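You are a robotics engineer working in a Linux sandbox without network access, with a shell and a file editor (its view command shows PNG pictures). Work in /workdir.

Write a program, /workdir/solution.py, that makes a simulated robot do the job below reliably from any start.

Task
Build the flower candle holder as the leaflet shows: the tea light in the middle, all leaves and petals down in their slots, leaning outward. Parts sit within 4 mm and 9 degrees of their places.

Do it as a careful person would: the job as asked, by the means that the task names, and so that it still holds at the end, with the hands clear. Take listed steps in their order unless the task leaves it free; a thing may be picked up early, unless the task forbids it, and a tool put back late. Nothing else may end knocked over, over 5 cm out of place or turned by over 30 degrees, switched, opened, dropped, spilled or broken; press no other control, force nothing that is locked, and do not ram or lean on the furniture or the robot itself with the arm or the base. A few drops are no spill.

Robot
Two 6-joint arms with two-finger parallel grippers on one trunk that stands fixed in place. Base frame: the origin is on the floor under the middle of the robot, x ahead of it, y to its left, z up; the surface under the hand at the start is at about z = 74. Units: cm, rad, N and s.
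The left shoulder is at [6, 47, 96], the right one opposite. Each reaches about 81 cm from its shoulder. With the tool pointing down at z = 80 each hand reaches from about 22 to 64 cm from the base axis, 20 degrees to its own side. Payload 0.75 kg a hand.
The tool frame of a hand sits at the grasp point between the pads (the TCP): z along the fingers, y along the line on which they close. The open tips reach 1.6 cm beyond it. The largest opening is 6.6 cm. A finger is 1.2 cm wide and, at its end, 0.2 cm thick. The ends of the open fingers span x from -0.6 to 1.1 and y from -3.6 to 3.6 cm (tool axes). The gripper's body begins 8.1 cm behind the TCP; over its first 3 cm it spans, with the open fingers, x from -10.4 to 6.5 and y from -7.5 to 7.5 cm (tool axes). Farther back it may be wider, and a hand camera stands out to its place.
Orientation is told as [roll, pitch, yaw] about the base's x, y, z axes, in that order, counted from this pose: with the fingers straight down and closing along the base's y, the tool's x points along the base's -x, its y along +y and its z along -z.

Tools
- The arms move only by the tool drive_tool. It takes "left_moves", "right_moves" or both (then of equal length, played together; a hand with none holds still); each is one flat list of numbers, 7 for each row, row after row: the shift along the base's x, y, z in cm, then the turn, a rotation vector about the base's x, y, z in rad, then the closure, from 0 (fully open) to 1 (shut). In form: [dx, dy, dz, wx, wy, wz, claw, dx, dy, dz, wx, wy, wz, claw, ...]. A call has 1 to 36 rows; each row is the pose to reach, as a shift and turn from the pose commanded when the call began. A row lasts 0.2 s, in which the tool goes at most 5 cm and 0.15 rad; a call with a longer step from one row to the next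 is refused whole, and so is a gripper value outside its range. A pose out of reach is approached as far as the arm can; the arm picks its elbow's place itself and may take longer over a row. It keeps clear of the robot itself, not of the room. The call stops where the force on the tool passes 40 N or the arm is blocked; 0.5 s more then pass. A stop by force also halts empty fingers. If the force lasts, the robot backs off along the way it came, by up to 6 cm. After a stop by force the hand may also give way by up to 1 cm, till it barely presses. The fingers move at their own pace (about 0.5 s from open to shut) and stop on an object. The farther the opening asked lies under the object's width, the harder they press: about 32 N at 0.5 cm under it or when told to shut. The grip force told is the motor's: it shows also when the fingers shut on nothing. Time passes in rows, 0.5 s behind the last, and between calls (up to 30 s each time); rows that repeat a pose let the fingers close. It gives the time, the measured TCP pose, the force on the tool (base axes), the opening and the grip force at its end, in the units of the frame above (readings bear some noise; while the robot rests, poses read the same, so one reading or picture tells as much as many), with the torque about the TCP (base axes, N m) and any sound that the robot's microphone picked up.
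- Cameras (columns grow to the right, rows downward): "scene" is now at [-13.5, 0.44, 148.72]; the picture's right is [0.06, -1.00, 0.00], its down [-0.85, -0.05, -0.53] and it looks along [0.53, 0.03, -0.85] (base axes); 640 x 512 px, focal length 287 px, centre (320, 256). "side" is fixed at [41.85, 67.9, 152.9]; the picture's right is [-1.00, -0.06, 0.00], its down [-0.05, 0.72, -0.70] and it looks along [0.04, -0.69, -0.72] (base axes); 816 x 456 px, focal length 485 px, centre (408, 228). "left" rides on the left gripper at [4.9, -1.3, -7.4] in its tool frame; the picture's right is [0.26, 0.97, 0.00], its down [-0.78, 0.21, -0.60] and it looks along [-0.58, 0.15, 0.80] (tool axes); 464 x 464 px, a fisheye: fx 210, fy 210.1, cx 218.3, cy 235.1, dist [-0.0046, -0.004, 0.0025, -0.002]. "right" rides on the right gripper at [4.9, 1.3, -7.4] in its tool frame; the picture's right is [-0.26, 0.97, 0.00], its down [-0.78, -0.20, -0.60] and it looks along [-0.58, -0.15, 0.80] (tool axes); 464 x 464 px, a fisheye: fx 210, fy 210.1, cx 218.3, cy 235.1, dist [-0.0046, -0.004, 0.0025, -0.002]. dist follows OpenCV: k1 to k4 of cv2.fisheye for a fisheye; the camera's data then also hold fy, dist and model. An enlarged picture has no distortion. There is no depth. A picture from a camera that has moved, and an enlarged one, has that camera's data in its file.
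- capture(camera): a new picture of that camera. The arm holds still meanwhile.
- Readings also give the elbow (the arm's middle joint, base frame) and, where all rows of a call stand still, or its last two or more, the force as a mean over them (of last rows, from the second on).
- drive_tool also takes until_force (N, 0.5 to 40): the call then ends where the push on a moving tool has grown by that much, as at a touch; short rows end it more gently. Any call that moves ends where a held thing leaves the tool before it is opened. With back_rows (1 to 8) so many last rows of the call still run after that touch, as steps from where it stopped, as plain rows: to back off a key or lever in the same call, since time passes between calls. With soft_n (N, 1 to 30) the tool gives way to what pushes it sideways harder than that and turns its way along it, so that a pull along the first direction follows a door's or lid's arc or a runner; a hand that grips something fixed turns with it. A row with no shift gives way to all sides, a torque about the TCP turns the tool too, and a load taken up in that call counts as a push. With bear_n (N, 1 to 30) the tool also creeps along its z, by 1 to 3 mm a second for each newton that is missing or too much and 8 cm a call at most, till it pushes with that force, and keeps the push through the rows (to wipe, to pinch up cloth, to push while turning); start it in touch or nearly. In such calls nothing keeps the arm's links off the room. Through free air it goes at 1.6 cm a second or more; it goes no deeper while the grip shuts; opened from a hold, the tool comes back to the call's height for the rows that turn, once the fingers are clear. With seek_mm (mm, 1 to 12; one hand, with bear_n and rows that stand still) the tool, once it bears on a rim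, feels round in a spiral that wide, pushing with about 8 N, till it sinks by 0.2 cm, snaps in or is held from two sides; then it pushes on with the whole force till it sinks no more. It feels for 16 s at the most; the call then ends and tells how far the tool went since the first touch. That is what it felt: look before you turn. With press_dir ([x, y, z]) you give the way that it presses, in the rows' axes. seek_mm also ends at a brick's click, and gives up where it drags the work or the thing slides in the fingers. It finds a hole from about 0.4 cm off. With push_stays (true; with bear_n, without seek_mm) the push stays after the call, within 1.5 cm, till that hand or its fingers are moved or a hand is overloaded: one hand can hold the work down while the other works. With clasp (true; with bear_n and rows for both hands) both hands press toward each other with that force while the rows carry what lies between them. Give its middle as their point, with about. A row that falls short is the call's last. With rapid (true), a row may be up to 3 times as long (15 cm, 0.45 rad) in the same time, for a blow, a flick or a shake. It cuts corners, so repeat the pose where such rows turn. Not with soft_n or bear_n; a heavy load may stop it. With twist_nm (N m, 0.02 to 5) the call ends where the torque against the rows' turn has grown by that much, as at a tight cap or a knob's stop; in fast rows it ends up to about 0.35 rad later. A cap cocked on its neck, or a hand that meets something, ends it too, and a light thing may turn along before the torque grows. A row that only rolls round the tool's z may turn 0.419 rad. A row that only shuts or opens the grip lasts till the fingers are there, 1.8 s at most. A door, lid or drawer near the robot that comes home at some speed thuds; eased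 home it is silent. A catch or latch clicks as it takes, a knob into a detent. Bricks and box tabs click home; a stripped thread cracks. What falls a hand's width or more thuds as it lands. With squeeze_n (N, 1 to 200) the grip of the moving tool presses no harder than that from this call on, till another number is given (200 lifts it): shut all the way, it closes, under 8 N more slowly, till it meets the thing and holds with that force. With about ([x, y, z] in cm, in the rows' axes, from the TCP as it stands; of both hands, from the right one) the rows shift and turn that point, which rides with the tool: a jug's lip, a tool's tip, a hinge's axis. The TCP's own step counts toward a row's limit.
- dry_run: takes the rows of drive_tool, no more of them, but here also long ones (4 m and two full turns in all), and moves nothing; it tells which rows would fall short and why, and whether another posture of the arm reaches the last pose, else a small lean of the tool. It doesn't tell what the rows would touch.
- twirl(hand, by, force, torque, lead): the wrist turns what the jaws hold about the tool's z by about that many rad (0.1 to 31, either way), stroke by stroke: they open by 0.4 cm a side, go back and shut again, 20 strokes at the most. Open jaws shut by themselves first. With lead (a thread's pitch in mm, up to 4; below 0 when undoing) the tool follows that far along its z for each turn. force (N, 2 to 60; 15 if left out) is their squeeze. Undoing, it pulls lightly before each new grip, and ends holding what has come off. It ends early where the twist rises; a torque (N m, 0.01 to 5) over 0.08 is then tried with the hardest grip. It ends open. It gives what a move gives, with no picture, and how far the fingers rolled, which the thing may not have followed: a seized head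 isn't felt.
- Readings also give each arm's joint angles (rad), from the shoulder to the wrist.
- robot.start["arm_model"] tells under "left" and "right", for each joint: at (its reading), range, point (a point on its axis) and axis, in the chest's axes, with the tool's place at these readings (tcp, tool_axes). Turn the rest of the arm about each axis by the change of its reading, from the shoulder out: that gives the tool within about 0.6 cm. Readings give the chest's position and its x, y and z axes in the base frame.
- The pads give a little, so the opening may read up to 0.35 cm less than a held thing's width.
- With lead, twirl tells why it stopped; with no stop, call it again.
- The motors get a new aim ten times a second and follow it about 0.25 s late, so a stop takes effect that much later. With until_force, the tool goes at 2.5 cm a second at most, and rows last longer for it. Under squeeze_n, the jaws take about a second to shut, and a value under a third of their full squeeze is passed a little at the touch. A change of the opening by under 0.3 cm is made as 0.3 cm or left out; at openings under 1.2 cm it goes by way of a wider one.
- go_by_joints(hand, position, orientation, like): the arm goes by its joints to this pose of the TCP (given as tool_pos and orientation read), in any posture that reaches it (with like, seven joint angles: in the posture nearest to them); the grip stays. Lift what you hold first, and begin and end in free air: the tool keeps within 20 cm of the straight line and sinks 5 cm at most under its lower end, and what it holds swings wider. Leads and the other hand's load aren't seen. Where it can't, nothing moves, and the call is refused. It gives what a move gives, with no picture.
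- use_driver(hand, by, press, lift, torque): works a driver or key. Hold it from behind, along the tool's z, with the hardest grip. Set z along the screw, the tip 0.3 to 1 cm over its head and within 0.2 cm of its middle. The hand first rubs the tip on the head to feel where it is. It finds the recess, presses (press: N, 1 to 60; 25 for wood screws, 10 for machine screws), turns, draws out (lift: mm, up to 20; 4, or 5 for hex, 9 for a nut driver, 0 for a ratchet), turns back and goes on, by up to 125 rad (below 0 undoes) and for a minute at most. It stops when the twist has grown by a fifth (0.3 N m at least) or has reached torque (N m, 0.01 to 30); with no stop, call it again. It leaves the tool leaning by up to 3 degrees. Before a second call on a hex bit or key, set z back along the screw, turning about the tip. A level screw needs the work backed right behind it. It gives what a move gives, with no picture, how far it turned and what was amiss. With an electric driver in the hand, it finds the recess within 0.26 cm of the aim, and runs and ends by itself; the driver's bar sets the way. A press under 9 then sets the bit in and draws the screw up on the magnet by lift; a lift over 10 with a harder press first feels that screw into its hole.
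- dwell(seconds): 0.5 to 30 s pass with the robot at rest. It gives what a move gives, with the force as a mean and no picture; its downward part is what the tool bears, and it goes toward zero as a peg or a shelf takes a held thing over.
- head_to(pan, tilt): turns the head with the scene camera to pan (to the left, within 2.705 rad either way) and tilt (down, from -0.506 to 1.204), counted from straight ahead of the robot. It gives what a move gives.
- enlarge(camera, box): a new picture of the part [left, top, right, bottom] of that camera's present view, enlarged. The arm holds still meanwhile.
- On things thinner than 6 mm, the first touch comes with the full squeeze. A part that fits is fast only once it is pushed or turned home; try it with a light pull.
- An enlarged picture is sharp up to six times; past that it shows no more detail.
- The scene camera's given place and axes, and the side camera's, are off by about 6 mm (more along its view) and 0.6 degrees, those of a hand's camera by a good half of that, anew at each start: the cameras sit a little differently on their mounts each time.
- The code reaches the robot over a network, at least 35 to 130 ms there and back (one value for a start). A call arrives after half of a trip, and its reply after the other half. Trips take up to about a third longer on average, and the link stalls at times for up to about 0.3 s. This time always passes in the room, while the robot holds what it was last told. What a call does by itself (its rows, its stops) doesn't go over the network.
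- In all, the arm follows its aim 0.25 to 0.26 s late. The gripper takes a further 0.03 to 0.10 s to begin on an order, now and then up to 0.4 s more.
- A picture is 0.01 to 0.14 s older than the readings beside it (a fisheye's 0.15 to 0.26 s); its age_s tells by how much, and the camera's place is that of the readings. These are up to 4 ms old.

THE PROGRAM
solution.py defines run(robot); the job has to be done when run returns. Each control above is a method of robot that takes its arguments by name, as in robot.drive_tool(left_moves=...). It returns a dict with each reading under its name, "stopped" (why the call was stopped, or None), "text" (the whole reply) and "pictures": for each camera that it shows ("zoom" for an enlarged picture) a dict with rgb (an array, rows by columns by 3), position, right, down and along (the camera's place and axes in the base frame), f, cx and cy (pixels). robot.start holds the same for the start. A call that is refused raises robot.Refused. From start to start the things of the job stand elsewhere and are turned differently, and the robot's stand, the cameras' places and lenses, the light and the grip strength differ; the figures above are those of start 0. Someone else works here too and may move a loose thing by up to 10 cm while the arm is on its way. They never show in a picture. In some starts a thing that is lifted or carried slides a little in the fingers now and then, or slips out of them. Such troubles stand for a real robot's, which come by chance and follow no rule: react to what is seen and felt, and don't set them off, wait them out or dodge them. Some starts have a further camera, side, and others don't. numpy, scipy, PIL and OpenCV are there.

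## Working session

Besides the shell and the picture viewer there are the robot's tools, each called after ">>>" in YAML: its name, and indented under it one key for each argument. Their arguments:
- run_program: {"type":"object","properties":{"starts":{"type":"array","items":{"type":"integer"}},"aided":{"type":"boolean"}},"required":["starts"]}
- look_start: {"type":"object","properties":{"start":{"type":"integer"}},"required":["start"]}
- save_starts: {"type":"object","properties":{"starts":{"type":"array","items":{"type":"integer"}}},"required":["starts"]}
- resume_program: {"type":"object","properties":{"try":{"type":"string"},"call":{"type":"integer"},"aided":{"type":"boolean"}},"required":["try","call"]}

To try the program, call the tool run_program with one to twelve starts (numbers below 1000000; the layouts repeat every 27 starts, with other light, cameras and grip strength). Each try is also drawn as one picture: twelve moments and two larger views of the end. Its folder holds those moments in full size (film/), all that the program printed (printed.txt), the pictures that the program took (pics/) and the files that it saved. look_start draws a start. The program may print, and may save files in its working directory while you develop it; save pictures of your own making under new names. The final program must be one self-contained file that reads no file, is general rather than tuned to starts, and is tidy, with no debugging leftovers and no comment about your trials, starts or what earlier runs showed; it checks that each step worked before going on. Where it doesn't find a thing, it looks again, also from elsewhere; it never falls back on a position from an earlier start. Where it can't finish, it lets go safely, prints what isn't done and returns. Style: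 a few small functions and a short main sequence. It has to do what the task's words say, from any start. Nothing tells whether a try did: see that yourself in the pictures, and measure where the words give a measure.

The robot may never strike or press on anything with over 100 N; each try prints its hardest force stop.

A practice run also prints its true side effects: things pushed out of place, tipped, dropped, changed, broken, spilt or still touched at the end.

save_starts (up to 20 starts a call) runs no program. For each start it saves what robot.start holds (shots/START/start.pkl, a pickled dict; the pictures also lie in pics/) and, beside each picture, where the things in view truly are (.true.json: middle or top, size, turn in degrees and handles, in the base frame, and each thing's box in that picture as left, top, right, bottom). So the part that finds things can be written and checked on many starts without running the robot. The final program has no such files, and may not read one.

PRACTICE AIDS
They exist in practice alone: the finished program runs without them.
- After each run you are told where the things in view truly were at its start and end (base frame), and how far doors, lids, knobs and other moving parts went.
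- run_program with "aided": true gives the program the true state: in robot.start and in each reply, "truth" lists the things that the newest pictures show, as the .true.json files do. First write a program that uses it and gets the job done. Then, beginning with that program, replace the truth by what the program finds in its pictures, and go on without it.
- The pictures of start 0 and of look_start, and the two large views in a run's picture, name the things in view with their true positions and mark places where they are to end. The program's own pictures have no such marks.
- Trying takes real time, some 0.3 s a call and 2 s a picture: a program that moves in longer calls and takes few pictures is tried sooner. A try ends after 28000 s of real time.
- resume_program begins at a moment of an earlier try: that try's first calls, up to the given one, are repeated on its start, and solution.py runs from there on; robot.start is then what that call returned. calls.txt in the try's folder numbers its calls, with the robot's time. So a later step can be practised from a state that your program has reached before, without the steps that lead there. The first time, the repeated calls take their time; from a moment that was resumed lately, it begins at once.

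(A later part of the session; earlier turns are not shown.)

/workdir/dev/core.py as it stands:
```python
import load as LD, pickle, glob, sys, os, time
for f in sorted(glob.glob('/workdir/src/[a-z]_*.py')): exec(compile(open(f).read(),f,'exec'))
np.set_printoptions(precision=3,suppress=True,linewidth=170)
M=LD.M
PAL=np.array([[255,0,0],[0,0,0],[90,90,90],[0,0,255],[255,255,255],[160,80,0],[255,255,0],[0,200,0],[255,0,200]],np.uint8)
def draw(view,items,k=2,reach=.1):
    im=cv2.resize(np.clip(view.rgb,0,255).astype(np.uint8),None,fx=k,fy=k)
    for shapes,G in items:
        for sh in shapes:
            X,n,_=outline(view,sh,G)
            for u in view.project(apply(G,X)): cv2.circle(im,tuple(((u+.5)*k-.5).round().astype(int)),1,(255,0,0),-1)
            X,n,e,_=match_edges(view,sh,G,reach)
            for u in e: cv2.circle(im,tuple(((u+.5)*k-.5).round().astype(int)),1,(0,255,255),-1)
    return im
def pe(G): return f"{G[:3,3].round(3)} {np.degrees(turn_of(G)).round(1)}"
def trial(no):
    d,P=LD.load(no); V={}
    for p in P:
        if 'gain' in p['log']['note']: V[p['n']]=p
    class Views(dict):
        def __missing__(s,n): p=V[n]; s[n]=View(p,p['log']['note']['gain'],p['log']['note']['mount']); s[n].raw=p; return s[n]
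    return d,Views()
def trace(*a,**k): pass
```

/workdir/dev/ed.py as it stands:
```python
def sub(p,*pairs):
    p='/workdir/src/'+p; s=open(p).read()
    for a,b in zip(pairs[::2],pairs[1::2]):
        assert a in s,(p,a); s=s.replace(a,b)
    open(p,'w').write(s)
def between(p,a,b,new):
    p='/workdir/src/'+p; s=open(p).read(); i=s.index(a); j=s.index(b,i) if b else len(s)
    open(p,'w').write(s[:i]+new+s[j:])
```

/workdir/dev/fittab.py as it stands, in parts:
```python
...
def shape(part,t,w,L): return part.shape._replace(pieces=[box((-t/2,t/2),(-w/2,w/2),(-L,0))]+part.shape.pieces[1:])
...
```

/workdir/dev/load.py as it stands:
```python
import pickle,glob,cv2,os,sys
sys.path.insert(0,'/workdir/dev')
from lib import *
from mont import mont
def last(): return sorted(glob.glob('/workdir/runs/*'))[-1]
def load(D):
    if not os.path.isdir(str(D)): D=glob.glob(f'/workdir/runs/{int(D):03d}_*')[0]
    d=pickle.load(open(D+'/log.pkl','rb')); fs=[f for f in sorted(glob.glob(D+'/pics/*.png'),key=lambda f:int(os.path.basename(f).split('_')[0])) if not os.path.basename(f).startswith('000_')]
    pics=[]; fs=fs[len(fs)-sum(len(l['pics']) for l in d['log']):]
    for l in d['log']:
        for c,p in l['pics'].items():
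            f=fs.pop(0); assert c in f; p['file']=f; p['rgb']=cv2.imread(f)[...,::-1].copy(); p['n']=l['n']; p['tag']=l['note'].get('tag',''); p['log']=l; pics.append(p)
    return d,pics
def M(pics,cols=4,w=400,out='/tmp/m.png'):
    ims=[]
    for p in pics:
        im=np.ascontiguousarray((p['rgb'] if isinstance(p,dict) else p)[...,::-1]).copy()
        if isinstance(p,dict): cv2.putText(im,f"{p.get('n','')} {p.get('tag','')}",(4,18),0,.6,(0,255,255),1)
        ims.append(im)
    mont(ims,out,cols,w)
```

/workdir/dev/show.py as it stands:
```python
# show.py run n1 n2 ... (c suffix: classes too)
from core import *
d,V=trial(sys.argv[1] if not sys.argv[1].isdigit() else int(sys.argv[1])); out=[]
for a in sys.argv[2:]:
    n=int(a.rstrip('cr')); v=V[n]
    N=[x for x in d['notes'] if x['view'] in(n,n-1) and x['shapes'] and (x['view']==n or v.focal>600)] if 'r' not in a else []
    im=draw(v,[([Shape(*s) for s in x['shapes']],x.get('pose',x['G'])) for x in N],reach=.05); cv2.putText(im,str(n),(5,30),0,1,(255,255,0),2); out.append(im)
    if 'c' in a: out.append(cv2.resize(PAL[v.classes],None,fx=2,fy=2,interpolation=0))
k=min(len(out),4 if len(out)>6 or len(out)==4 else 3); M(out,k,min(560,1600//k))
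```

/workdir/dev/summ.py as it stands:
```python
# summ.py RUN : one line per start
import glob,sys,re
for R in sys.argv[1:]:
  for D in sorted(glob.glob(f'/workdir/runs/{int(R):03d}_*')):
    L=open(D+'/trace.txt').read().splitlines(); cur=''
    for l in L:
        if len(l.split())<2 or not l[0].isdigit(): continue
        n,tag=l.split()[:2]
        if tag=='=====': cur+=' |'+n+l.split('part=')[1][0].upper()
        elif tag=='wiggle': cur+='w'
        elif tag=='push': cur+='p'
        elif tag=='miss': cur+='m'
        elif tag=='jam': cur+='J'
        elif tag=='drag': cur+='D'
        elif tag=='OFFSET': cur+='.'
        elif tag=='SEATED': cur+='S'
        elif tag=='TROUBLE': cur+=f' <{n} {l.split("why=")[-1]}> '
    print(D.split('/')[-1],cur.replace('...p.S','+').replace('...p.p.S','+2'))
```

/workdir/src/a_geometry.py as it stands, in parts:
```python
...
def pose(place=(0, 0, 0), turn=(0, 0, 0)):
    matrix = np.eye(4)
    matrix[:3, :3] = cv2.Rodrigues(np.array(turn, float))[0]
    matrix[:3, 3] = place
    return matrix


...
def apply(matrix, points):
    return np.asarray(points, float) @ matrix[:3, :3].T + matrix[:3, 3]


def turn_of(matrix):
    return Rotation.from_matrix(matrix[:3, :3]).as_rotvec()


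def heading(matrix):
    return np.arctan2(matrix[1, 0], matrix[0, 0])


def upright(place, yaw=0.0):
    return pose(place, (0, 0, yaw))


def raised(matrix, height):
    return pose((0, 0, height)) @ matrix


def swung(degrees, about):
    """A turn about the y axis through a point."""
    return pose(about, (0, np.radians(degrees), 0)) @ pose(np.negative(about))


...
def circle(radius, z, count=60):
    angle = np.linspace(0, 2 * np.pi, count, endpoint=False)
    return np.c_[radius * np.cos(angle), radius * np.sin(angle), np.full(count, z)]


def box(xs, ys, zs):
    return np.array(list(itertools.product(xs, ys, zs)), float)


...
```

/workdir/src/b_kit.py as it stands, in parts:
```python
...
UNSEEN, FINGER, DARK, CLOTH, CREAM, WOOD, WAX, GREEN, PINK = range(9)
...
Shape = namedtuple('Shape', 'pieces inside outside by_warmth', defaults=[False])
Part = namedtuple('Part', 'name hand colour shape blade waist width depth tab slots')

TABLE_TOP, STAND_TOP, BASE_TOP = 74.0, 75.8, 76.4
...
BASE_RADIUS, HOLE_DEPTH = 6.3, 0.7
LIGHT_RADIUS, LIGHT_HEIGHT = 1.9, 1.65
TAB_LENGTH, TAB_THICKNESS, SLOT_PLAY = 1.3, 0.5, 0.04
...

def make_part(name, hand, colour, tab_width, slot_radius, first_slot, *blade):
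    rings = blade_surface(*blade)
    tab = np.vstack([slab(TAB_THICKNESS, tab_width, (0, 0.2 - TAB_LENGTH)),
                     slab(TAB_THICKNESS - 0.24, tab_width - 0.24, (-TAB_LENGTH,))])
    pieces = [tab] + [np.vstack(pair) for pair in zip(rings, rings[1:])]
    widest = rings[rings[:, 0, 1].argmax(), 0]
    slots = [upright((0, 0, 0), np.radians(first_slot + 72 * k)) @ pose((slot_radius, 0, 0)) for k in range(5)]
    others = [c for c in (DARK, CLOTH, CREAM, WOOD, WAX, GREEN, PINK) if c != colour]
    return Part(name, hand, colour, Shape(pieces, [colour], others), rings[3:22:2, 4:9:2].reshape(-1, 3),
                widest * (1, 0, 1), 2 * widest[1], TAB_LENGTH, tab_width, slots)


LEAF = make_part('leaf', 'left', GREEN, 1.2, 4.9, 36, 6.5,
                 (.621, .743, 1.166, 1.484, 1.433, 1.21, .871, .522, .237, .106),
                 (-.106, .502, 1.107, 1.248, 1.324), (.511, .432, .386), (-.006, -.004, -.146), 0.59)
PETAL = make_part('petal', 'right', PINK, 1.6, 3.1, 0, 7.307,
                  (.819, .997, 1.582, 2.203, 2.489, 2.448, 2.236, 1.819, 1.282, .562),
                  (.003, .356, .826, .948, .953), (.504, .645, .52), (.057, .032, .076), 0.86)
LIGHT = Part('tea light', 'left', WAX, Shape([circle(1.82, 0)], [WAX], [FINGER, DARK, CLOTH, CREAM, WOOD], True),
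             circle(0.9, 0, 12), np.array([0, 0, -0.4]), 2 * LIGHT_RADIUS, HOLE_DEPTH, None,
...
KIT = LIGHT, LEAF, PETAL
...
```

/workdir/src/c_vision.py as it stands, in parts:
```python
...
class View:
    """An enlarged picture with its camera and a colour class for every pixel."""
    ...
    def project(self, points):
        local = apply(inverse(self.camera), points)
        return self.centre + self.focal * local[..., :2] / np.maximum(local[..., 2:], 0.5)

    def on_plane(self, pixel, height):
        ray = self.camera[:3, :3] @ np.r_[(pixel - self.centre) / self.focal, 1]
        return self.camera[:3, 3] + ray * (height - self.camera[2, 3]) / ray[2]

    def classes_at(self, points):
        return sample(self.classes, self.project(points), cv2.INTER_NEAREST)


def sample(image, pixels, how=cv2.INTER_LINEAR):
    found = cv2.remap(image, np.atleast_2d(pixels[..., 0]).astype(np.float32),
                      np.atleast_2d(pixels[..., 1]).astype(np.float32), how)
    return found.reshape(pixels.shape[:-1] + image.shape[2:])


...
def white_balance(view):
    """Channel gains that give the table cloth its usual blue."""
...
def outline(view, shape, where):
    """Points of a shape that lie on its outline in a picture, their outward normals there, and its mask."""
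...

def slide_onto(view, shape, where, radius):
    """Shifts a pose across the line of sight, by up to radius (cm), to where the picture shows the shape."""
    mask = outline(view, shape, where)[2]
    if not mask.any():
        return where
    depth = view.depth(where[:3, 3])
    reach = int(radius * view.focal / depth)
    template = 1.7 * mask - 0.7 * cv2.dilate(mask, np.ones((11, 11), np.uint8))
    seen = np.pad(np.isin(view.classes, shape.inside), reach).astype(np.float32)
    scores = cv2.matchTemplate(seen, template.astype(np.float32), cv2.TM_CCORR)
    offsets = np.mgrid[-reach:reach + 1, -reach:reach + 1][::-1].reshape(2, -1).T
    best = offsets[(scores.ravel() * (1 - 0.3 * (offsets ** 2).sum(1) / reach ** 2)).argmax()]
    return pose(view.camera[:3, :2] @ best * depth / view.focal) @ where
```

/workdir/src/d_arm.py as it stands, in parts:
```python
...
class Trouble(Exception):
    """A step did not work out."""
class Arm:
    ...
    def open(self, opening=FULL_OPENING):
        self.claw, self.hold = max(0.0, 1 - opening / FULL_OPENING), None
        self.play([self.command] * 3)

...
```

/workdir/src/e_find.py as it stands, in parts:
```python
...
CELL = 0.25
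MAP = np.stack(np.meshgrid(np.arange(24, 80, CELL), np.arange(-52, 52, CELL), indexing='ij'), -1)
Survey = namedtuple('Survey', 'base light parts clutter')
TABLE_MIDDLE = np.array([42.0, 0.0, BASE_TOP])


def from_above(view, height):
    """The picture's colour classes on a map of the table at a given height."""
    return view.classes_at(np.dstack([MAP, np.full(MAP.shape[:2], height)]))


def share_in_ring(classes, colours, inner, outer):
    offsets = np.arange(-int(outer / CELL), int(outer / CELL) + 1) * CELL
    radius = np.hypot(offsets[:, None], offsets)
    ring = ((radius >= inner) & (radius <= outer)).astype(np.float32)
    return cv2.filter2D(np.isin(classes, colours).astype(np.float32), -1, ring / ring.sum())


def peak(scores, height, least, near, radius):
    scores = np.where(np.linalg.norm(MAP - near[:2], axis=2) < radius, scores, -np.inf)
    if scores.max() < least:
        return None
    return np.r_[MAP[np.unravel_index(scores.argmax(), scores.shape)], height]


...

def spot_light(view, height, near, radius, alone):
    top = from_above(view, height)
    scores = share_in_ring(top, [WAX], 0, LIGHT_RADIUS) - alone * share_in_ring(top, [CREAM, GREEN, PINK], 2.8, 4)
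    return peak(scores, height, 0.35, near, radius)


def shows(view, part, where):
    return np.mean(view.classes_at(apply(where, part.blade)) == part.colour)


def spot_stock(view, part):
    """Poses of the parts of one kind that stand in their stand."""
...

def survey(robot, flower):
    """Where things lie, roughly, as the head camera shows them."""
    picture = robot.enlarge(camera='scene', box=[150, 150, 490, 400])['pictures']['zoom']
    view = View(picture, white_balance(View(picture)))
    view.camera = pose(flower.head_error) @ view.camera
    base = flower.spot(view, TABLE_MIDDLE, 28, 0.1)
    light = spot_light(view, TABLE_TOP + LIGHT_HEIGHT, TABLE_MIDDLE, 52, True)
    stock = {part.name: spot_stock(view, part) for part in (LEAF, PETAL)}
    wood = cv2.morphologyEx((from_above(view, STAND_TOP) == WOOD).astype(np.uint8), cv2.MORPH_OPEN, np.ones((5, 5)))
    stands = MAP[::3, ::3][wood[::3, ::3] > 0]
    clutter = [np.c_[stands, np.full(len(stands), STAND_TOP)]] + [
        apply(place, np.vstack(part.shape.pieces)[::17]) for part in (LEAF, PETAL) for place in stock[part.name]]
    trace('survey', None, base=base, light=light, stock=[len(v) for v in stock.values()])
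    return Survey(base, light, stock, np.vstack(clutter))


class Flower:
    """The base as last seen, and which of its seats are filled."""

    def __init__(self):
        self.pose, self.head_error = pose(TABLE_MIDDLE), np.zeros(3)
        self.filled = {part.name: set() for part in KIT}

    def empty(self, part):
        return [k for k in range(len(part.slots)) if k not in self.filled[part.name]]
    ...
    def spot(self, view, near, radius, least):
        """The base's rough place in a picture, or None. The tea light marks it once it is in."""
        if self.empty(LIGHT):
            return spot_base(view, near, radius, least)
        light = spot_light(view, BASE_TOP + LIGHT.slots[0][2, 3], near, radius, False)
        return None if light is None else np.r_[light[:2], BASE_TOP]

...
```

```bash
cd /workdir/dev; cat > slides.py <<'E'
from core import *
for R in sys.argv[1:]:
  for D in sorted(glob.glob(f'/workdir/runs/{int(R):03d}_*')):
    d=pickle.load(open(D+'/log.pkl','rb')); o=[]
    for x in d['notes']:
        if x['tag'].strip()=='held':
            r=x['rel']; t=np.linalg.norm(r[:3,3]); a=np.degrees(np.linalg.norm(turn_of(r)))
            if t>.25 or a>5 or x['share']<.6: o.append(f"{x['n']}:{r[:3,3].round(2)}{np.degrees(turn_of(r)).round(0)} s{x['share']:.2f} t{x['tries']}")
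        if x['tag']=='TROUBLE' and 'left the' in x['why']: o.append(f"{x['n']}:SLIP")
    print(D[-11:],*o[:7])
E
python slides.py 20 21 22 24; python summ.py 22
```

```text
022_start0 D+ |68L+ |108L+ |148L+ |188L+ |228L+ |268P+ |308P+ |348P...w.p.S |389P.. <420 the petal has shifted in the fingers>  <426 right arm cannot reach [30.  -2.  83.9]>  <431 right arm cannot reach [30.4 -2.6 87.8]>  <437 right arm cannot reach [30.4 -2.6 87.8]>  <443 right arm cannot reach [30.4 -2.6 87.8]>  <449 right arm cannot reach [30.4 -2.6 87.8]>  <455 right arm cannot reach [30.4 -2.6 87.8]>  <461 right arm cannot reach [30.4 -2.6 87.8]> 
022_start1 D...w...w.p.S |85L+ |125L+ |165L+ |205L...w...w...w. <257 left arm cannot reach [31.1  6.5 82. ]>  <261 left arm cannot reach [31.   6.5 86.3]>  <265 left arm cannot reach [31.   6.5 86.3]>  <269 left arm cannot reach [31.   6.5 86.3]>  <273 left arm cannot reach [31.   6.5 86.3]>  <277 left arm cannot reach [31.   6.5 86.3]>  <281 left arm cannot reach [31.   6.5 86.3]>  <285 left arm cannot reach [31.   6.5 86.3]> 
022_start2 D <45 left arm stopped: stopped in row 21 (left hand): the held thing left the tool; the command>  <48 the tea light is not in view>  <49 the tea light is not in view>  <50 the tea light is not in view>  <51 the tea light is not in view>  <52 the tea light is not in view>  <53 the tea light is not in view>  <54 the tea light is not in view> 
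022_start3 D...w.p.S |69L+ |111L+ |149L+ |189L+ |229L+ |269P+ |309P+ |347P+ |387P <403 the base is not clearly seen>  <407 right arm stopped: stopped in row 15 (right hand): the held thing left the tool; the comma>  |410P <424 the fingers have missed the petal>  |427P <441 the fingers have missed the petal>  |444P <462 the base is not clearly seen>  <468 the base is not clearly seen>  <472 right arm stopped: stopped in row 11 (right hand): the held thing left the tool; the comma>  <475 no petal in view> Traceback (most recent call last):
  File "/workdir/dev/slides.py", line 8, in <module>
    if t>.25 or a>5 or x['share']<.6: o.append(f"{x['n']}:{r[:3,3].round(2)}{np.degrees(turn_of(r)).round(0)} s{x['share']:.2f} t{x['tries']}")
                                                                                                                                  ~^^^^^^^^^
KeyError: 'tries'
```

```bash
cd /workdir/dev; sed -i "s/x\['tries'\]/x.get('tries')/" slides.py; python slides.py 22 24; grep -A4 "^38[0-9] =====\|^403 \|^462 " ../runs/022_start3/trace.txt | cut -c1-150 | head -20; python show.py /workdir/runs/022_start3 403 462 468
```

```text
/022_start0 57:[-0.05  0.01 -0.01][ 0. -6.  0.] s0.79 tNone 296:[ 0.03 -0.01  0.  ][ 0.  0. -0.] s0.48 tNone 300:[ 0.02 -0.    0.01][ 0.  2. -0.] s0.45 tNone 336:[0.08 0.   0.07][-0.  3. -0.] s0.38 tNone 340:[ 0.04 -0.01 -0.03][0. 3. 0.] s0.48 tNone 374:[-0.03  0.02 -0.02][0. 2. 1.] s0.46 tNone 377:[ 0.02 -0.01 -0.03][-0. -0.  0.] s0.43 tNone
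/022_start1 143:[-0.1  -0.26 -0.01][0. 1. 0.] s0.86 tNone 234:[-0.    0.04  0.04][1. 9. 0.] s0.98 tNone
/022_start2 45:SLIP
/022_start3 55:[0.   0.02 0.06][  1. -13.  -0.] s0.72 tNone 58:[ 0.01 -0.   -0.05][0. 7. 0.] s0.69 tNone 407:SLIP 472:SLIP
024_start10 46:SLIP
024_start11 141:[0.12 0.15 0.05][-0. -6.  1.] s0.93 t1 184:[-0.03  0.26  0.01][-1. -1.  1.] s0.95 t1
/024_start4
/024_start5 408:[-0.01 -0.08 -0.01][-0. -5.  0.] s0.95 t1
/024_start6
/024_start7
/024_start8 137:[0.17 0.17 0.14][-1.  0.  0.] s0.87 t1
/024_start9
387 =====  part=petal cost=1.81 number=1
391 stand [ 60.03 -12.8   75.85] [  0.5   2.6 -37.6] share=0.99 moved=[0.15 0.31 0.05]
393 stand [ 59.93 -12.65  75.98] [  0.5   2.5 -37.4] share=0.94 moved=[-0.1   0.15  0.13]
395 stand [ 59.83 -12.6   76.02] [  0.5   2.4 -37.5] share=0.86 moved=[-0.1   0.05  0.04]
395 grip [-0.1   0.06 -0.03] [ 0.   0.3 -0. ]
--
403   held  share=0.96 rel=[-0.02  0.16  0.13] [-0.6 -1.1  0.6]
403 base [32.11 -0.79 76.8 ] [ 0.4  0.  -1.2] share=0.07 moved=[-2.09 -0.57  0.58] yaw=-12.00
403 TROUBLE  why=the base is not clearly seen
406 survey  base=[34.   0.  76.4] light=[34.    0.   77.35] stock=[0, 1]
407 TROUBLE  why=right arm stopped: stopped in row 15 (right hand): the held thing left the tool; the comma
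410 survey  base=[34.   0.  76.4] light=[34.    0.   77.35] stock=[0, 1]
410 =====  part=petal cost=1.38 number=1
--
462   held  share=0.92 rel=[-0.05  0.07  0.16] [ 0.3 -1.3  1.5]
462 base [32.16 -1.11 77.07] [0.1 0.1 3.4] share=0.07 moved=[-2.04 -0.89  0.86] yaw=-8.00
462 TROUBLE  why=the base is not clearly seen
465 survey  base=[34.   0.  76.4] light=[34.    0.   77.35] stock=[0, 0]
468   held  share=0.95 rel=[-0.02 -0.05  0.03] [ 0.4 -0.3  0.6]
468 base [32.32 -0.59 76.48] [ 0.   0.1 -1.7] share=0.13 moved=[-1.88 -0.36  0.27] yaw=-12.00
```

View /tmp/m.png

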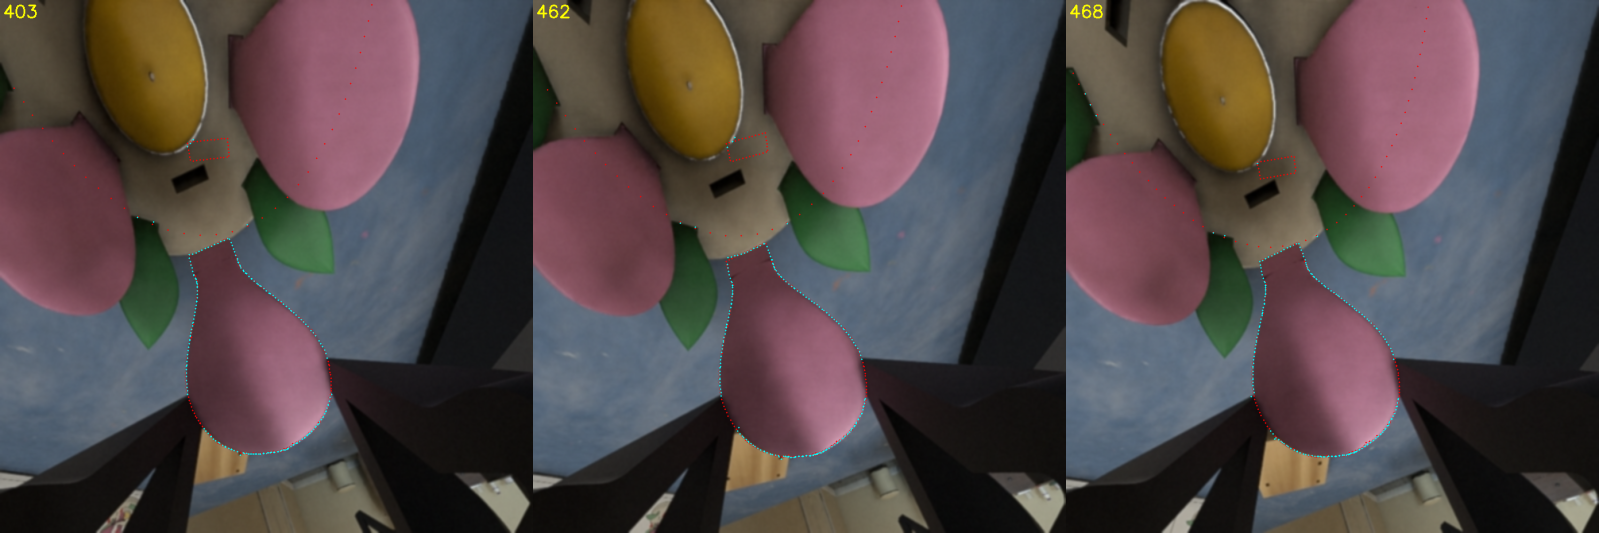

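```bash
cd /workdir/dev; cp -r ../src /tmp/src_024; python - <<'E'
from ed import *
sub('b_kit.py',
"'name hand colour shape blade waist width depth tab slots')","'name colour shape solid face waist width depth tab slots rests')",
"def make_part(name, hand, colour, tab_width, slot_radius, first_slot, *blade):",
'''def resting(solid, waist, swing, roll):
    """The pose of a thing that lies swung and rolled (degrees) on the plane z = 0, its waist over the origin."""
    turned = pose(turn=(np.radians(roll), 0, 0)) @ swung(swing, (0, 0, 0)) @ pose(-waist)
    return raised(turned, -apply(turned, solid)[:, 2].min())


def make_part(name, colour, tab_width, slot_radius, first_slot, rests, *blade):''',
'''    return Part(name, hand, colour, Shape(pieces, [colour], others), rings[3:22:2, 4:9:2].reshape(-1, 3),
                widest * (1, 0, 1), 2 * widest[1], TAB_LENGTH, tab_width, slots)
''','''    solid, waist = np.vstack([tab, *rings[::2, ::3]]), widest * (1, 0, 1)
    return Part(name, colour, Shape(pieces, [colour], others), solid, rings[3:22:2, 4:9:2].reshape(-1, 3), waist,
                2 * widest[1], TAB_LENGTH, tab_width, slots, [resting(solid, waist, *rest) for rest in rests])


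def make_light():
    solid, waist = np.vstack([circle(LIGHT_RADIUS, z, 24) for z in (0, -LIGHT_HEIGHT)]), np.array([0, 0, -0.8])
    wax = Shape([circle(1.82, 0)], [WAX], [FINGER, DARK, CLOTH, CREAM, WOOD], True)
    return Part('tea light', WAX, wax, solid, circle(0.9, 0, 12), waist, 2 * LIGHT_RADIUS, HOLE_DEPTH, None,
                [pose((0, 0, LIGHT_HEIGHT - HOLE_DEPTH))], [resting(solid, waist, swing, 0) for swing in (0, 90)])
''',
"make_part('leaf', 'left', GREEN, 1.2, 4.9, 36, 6.5,","make_part('leaf', GREEN, 1.2, 4.9, 36, [(48, 0), (-152, 0), (50, 47), (50, -47)], 6.5,",
"make_part('petal', 'right', PINK, 1.6, 3.1, 0, 7.307,","make_part('petal', PINK, 1.6, 3.1, 0, [(57, 0), (-138, 0)], 7.307,")
between('b_kit.py',"LIGHT = Part(","KIT = ","LIGHT = make_light()\n")
sub('b_kit.py',"LEAF = make_part(","# Of the ways to lie on the table, the first is the one from which a thing can be taken to be put in.\nLEAF = make_part(")

sub('c_vision.py','''        return sample(self.classes, self.project(points), cv2.INTER_NEAREST)
''','''        return sample(self.classes, self.project(points), cv2.INTER_NEAREST)

    def hide(self, shape, where, margin):
        """Blanks out a thing that is accounted for, with a margin in pixels."""
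        self.classes[cv2.dilate(outline(self, shape, where)[2], np.ones((2 * margin + 1,) * 2)) > 0] = UNSEEN
''',
'''    def on_plane(self, pixel, height):
        ray = self.camera[:3, :3] @ np.r_[(pixel - self.centre) / self.focal, 1]
        return self.camera[:3, 3] + ray * (height - self.camera[2, 3]) / ray[2]

''','')
between('c_vision.py',"def slide_onto","\n\n    # END" if 0 else None,'''def template_of(view, shape, where):
    """Rates pixels in a shape's colour: for it where it covers them, against it just outside."""
    mask = outline(view, shape, where)[2]
    return (1.7 * mask - 0.7 * cv2.dilate(mask, np.ones((11, 11), np.uint8))).astype(np.float32)


def slide_onto(view, shape, where, radius):
    """Shifts a pose across the line of sight, by up to radius (cm), to where the picture shows the shape."""
    template = template_of(view, shape, where)
    if not template.any():
        return where
    depth = view.depth(where[:3, 3])
    reach = int(np.clip(radius * view.focal / depth, 1, 200))
    seen = np.pad(np.isin(view.classes, shape.inside), reach).astype(np.float32)
    scores = cv2.matchTemplate(seen, template, cv2.TM_CCORR)
    offsets = np.mgrid[-reach:reach + 1, -reach:reach + 1][::-1].reshape(2, -1).T
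    best = offsets[(scores.ravel() * (1 - 0.3 * (offsets ** 2).sum(1) / reach ** 2)).argmax()]
    return pose(view.camera[:3, :2] @ best * depth / view.focal) @ where

''')

sub('e_find.py',"np.arange(24, 80, CELL)","np.arange(21, 80, CELL)","'base light parts clutter')","'base stock strays clutter')",
"apply(where, part.blade)","apply(where, part.face)",
"TABLE_MIDDLE = np.array([42.0, 0.0, BASE_TOP])\n","TABLE_MIDDLE = np.array([42.0, 0.0, BASE_TOP])\nROBOT_FRONT = box((17.5,), np.arange(-56, 57, 2), (76, 80, 84))\nWORK_AREA = MAP[..., 0] < 64\n",
'''def spot_light(view, height, near, radius, alone):
    top = from_above(view, height)
    scores = share_in_ring(top, [WAX], 0, LIGHT_RADIUS) - alone * share_in_ring(top, [CREAM, GREEN, PINK], 2.8, 4)
    return peak(scores, height, 0.35, near, radius)
''','''def spot_light(view, height, near, radius):
    return peak(share_in_ring(from_above(view, height), [WAX], 0, LIGHT_RADIUS), height, 0.35, near, radius)


def spot_strays(view, part):
    """Places of the patches in a part's colour, the largest first."""
    height = TABLE_TOP + 1.3
    patches = ((from_above(view, height) == part.colour) & WORK_AREA).astype(np.uint8)
    count, blobs = cv2.connectedComponents(cv2.morphologyEx(patches, cv2.MORPH_OPEN, np.ones((3, 3))))
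    cells = sorted((MAP[blobs == blob] for blob in range(1, count)), key=len, reverse=True)
    return [np.r_[patch.mean(0), height] for patch in cells if len(patch) * CELL ** 2 > 2]
''',
"near, radius, False)","near, radius)")
between('e_find.py',"def survey(","class Flower",'''def survey(robot, flower):
    """Where things lie, roughly, as the head camera shows them."""
    picture = robot.enlarge(camera='scene', box=[150, 150, 490, 400])['pictures']['zoom']
    view = View(picture, white_balance(View(picture)))
    view.camera = pose(flower.head_error) @ view.camera
    middle = flower.spot(view, TABLE_MIDDLE, 28, 0.1)
    if middle is None:
        raise Trouble('the base is not in view')
    base = upright(middle, heading(flower.pose))
    stock = {part.name: spot_stock(view, part) for part in (LEAF, PETAL)}
    wood = cv2.morphologyEx((from_above(view, STAND_TOP) == WOOD).astype(np.uint8), cv2.MORPH_OPEN, np.ones((5, 5)))
    stands = MAP[::3, ::3][wood[::3, ::3] > 0]
    clutter = [ROBOT_FRONT, np.c_[stands, np.full(len(stands), STAND_TOP)]]
    for part in KIT:
        for place in stock.get(part.name, []) + [base @ part.slots[k] for k in flower.filled[part.name]]:
            view.hide(part.shape, place, 4)
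            clutter.append(apply(place, part.solid[::3]))
    strays = {part.name: spot_strays(view, part) for part in KIT}
    trace('survey', None, base=middle, stock=[len(v) for v in stock.values()], strays=[np.round(v)[:, :2].tolist() if v else 0 for v in strays.values()], view=view)
    return Survey(middle, stock, strays, np.vstack(clutter))


''')
E
cat > tsurvey.py <<'E'
from core import *
class R:
    def __init__(s,p): s.p=p
    def enlarge(s,**k): return {'pictures':{'zoom':s.p}}
for D in sorted(glob.glob('/workdir/runs/02[3-7]_*')):
    d,V=trial(D); S=[x for x in d['notes'] if x['tag']=='survey']
    B=[x for x in d['notes'] if x['tag']=='base']
    for x in (S[:1]+S[-1:] if '024' not in D else S[:2]+S[4::4]):
        f=Flower(); n=x['n']; kind='tea light'; k=0
        for y in d['notes']:
            if y['n']>=n: break
            if y['tag']=='=====': kind,k=y['part'],y['number']
            if y['tag']=='SEATED': f.filled[kind].add(k)
            if y['tag']=='base': f.pose=y['G']
        s=survey(R(V[n].raw),f)
        print(D[-11:],n,[len(v) for v in f.filled.values()],[len(v) for v in s.stock.values()],*[k[:4]+str(np.round(v)[:,:2].astype(int).tolist()) for k,v in s.strays.items() if v])
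E
python tsurvey.py
```

```text
/023_start0 12 [0, 0, 0] [5, 5] tea [[37, 0]]
/023_start0 222 [0, 0, 0] [0, 0] tea [[36, 8]] leaf[[31, 29], [38, 40], [25, 20], [27, 8], [28, 43]] peta[[43, -40], [33, -28], [27, -9], [28, -42], [23, -16]]
/023_start1 12 [0, 0, 0] [5, 5] tea [[41, 5]]
/023_start1 206 [0, 0, 0] [0, 0] tea [[38, 5]] leaf[[26, 43], [42, 45], [39, 15], [25, 21], [37, 1]] peta[[36, -10], [42, -48], [25, -34], [34, -47], [23, -21]]
/023_start5 12 [0, 0, 0] [5, 5] tea [[46, 17]]
/023_start5 240 [0, 0, 0] [0, 0] leaf[[35, 39], [29, 13], [43, 44]] peta[[30, -45], [37, -47], [36, -20], [34, -6], [26, -33]]
024_start10 12 [0, 0, 0] [5, 5] tea [[46, 14]] leaf[[63, 19]]
024_start10 45 [0, 0, 0] [5, 5] leaf[[63, 19]]
024_start10 52 [0, 0, 0] [5, 5] tea [[37, 2]] leaf[[63, 19]]
024_start10 56 [0, 0, 0] [5, 5] tea [[37, 2]] leaf[[63, 19]]
024_start11 12 [0, 0, 0] [5, 5] tea [[43, 10]] leaf[[61, 5]] peta[[63, 3], [63, 6]]
024_start11 50 [0, 0, 0] [5, 5] leaf[[60, 5]] peta[[63, 3], [63, 6]]
024_start11 163 [1, 2, 0] [3, 5] leaf[[61, 5]] peta[[63, 3], [63, 6]]
024_start11 331 [1, 5, 1] [0, 4] leaf[[61, 5]] peta[[63, 3], [63, 6]]
/024_start4 12 [0, 0, 0] [5, 5] tea [[44, 10]]
/024_start4 48 [0, 0, 0] [5, 5]
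/024_start4 155 [1, 2, 0] [3, 5]
/024_start4 318 [1, 5, 1] [0, 4]
/024_start5 12 [0, 0, 0] [5, 5] tea [[46, 17]]
/024_start5 46 [0, 0, 0] [5, 5]
/024_start5 157 [1, 2, 0] [3, 5]
/024_start5 342 [1, 5, 1] [0, 4]
/024_start6 12 [0, 0, 0] [5, 5] tea [[49, 12]]
/024_start6 47 [0, 0, 0] [5, 5]
/024_start6 164 [1, 2, 0] [3, 5]
/024_start6 334 [1, 5, 1] [0, 4]
/024_start7 12 [0, 0, 0] [5, 5] tea [[34, 7]]
/024_start7 51 [0, 0, 0] [5, 5]
/024_start7 164 [1, 2, 0] [3, 5]
/024_start7 332 [1, 5, 1] [0, 4]
/024_start8 12 [0, 0, 0] [5, 5] tea [[42, 13]]
/024_start8 22 [0, 0, 0] [5, 5] tea [[35, 19]]
/024_start8 119 [1, 1, 0] [4, 5]
/024_start8 283 [1, 5, 0] [0, 5]
/024_start8 452 [1, 5, 4] [0, 1]
/024_start9 12 [0, 0, 0] [5, 5] tea [[51, 8]]
/024_start9 50 [0, 0, 0] [5, 5]
/024_start9 173 [1, 2, 0] [3, 5]
/024_start9 311 [1, 5, 0] [0, 4]
/024_start9 350 [1, 5, 0] [0, 4]
/025_start1 12 [0, 0, 0] [0, 0] tea [[38, 5]] leaf[[26, 43], [42, 45], [39, 15], [25, 21], [37, 1]] peta[[36, -10], [42, -48], [25, -34], [34, -47], [23, -21]]
/025_start1 12 [0, 0, 0] [0, 0] tea [[38, 5]] leaf[[26, 43], [42, 45], [39, 15], [25, 21], [37, 1]] peta[[36, -10], [42, -48], [25, -34], [34, -47], [23, -21]]
/026_start0 12 [0, 0, 0] [0, 0] tea [[36, 8]] leaf[[31, 29], [38, 40], [25, 20], [27, 8], [28, 43]] peta[[43, -40], [33, -28], [27, -9], [28, -42], [23, -16]]
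/026_start0 12 [0, 0, 0] [0, 0] tea [[36, 8]] leaf[[31, 29], [38, 40], [25, 20], [27, 8], [28, 43]] peta[[43, -40], [33, -28], [27, -9], [28, -42], [23, -16]]
/027_start5 12 [0, 0, 0] [0, 0] leaf[[35, 39], [29, 13], [43, 44]] peta[[30, -45], [37, -47], [36, -20], [34, -6], [26, -33]]
/027_start5 12 [0, 0, 0] [0, 0] leaf[[35, 39], [29, 13], [43, 44]] peta[[30, -45], [37, -47], [36, -20], [34, -6], [26, -33]]
```

```bash
cd /workdir/dev; cat > t.py <<'E'
from core import *
out=[]
d,V=trial(27); v=V[12]; u=v.project(np.array([35.7,7.9,75.9])).astype(int)
for im in (v.raw['rgb'],PAL[v.classes]): out.append(cv2.resize(im[u[1]-60:u[1]+60,u[0]-60:u[0]+60],None,fx=3,fy=3))
for n in (15,17):
  v=V[n]; u=v.project(np.array([35.7,7.9,75.9])).astype(int)
  for im in (v.raw['rgb'],PAL[v.classes]): out.append(cv2.resize(im[u[1]-80:u[1]+80,u[0]-80:u[0]+80],(360,360)))
d,V=trial('/workdir/runs/024_start11'); v=V[12]
out+=[v.raw['rgb'][50:410,100:460],PAL[v.classes][50:410,100:460]]
M(out,4,360)
E
python t.py
```

```text
(no output)
```

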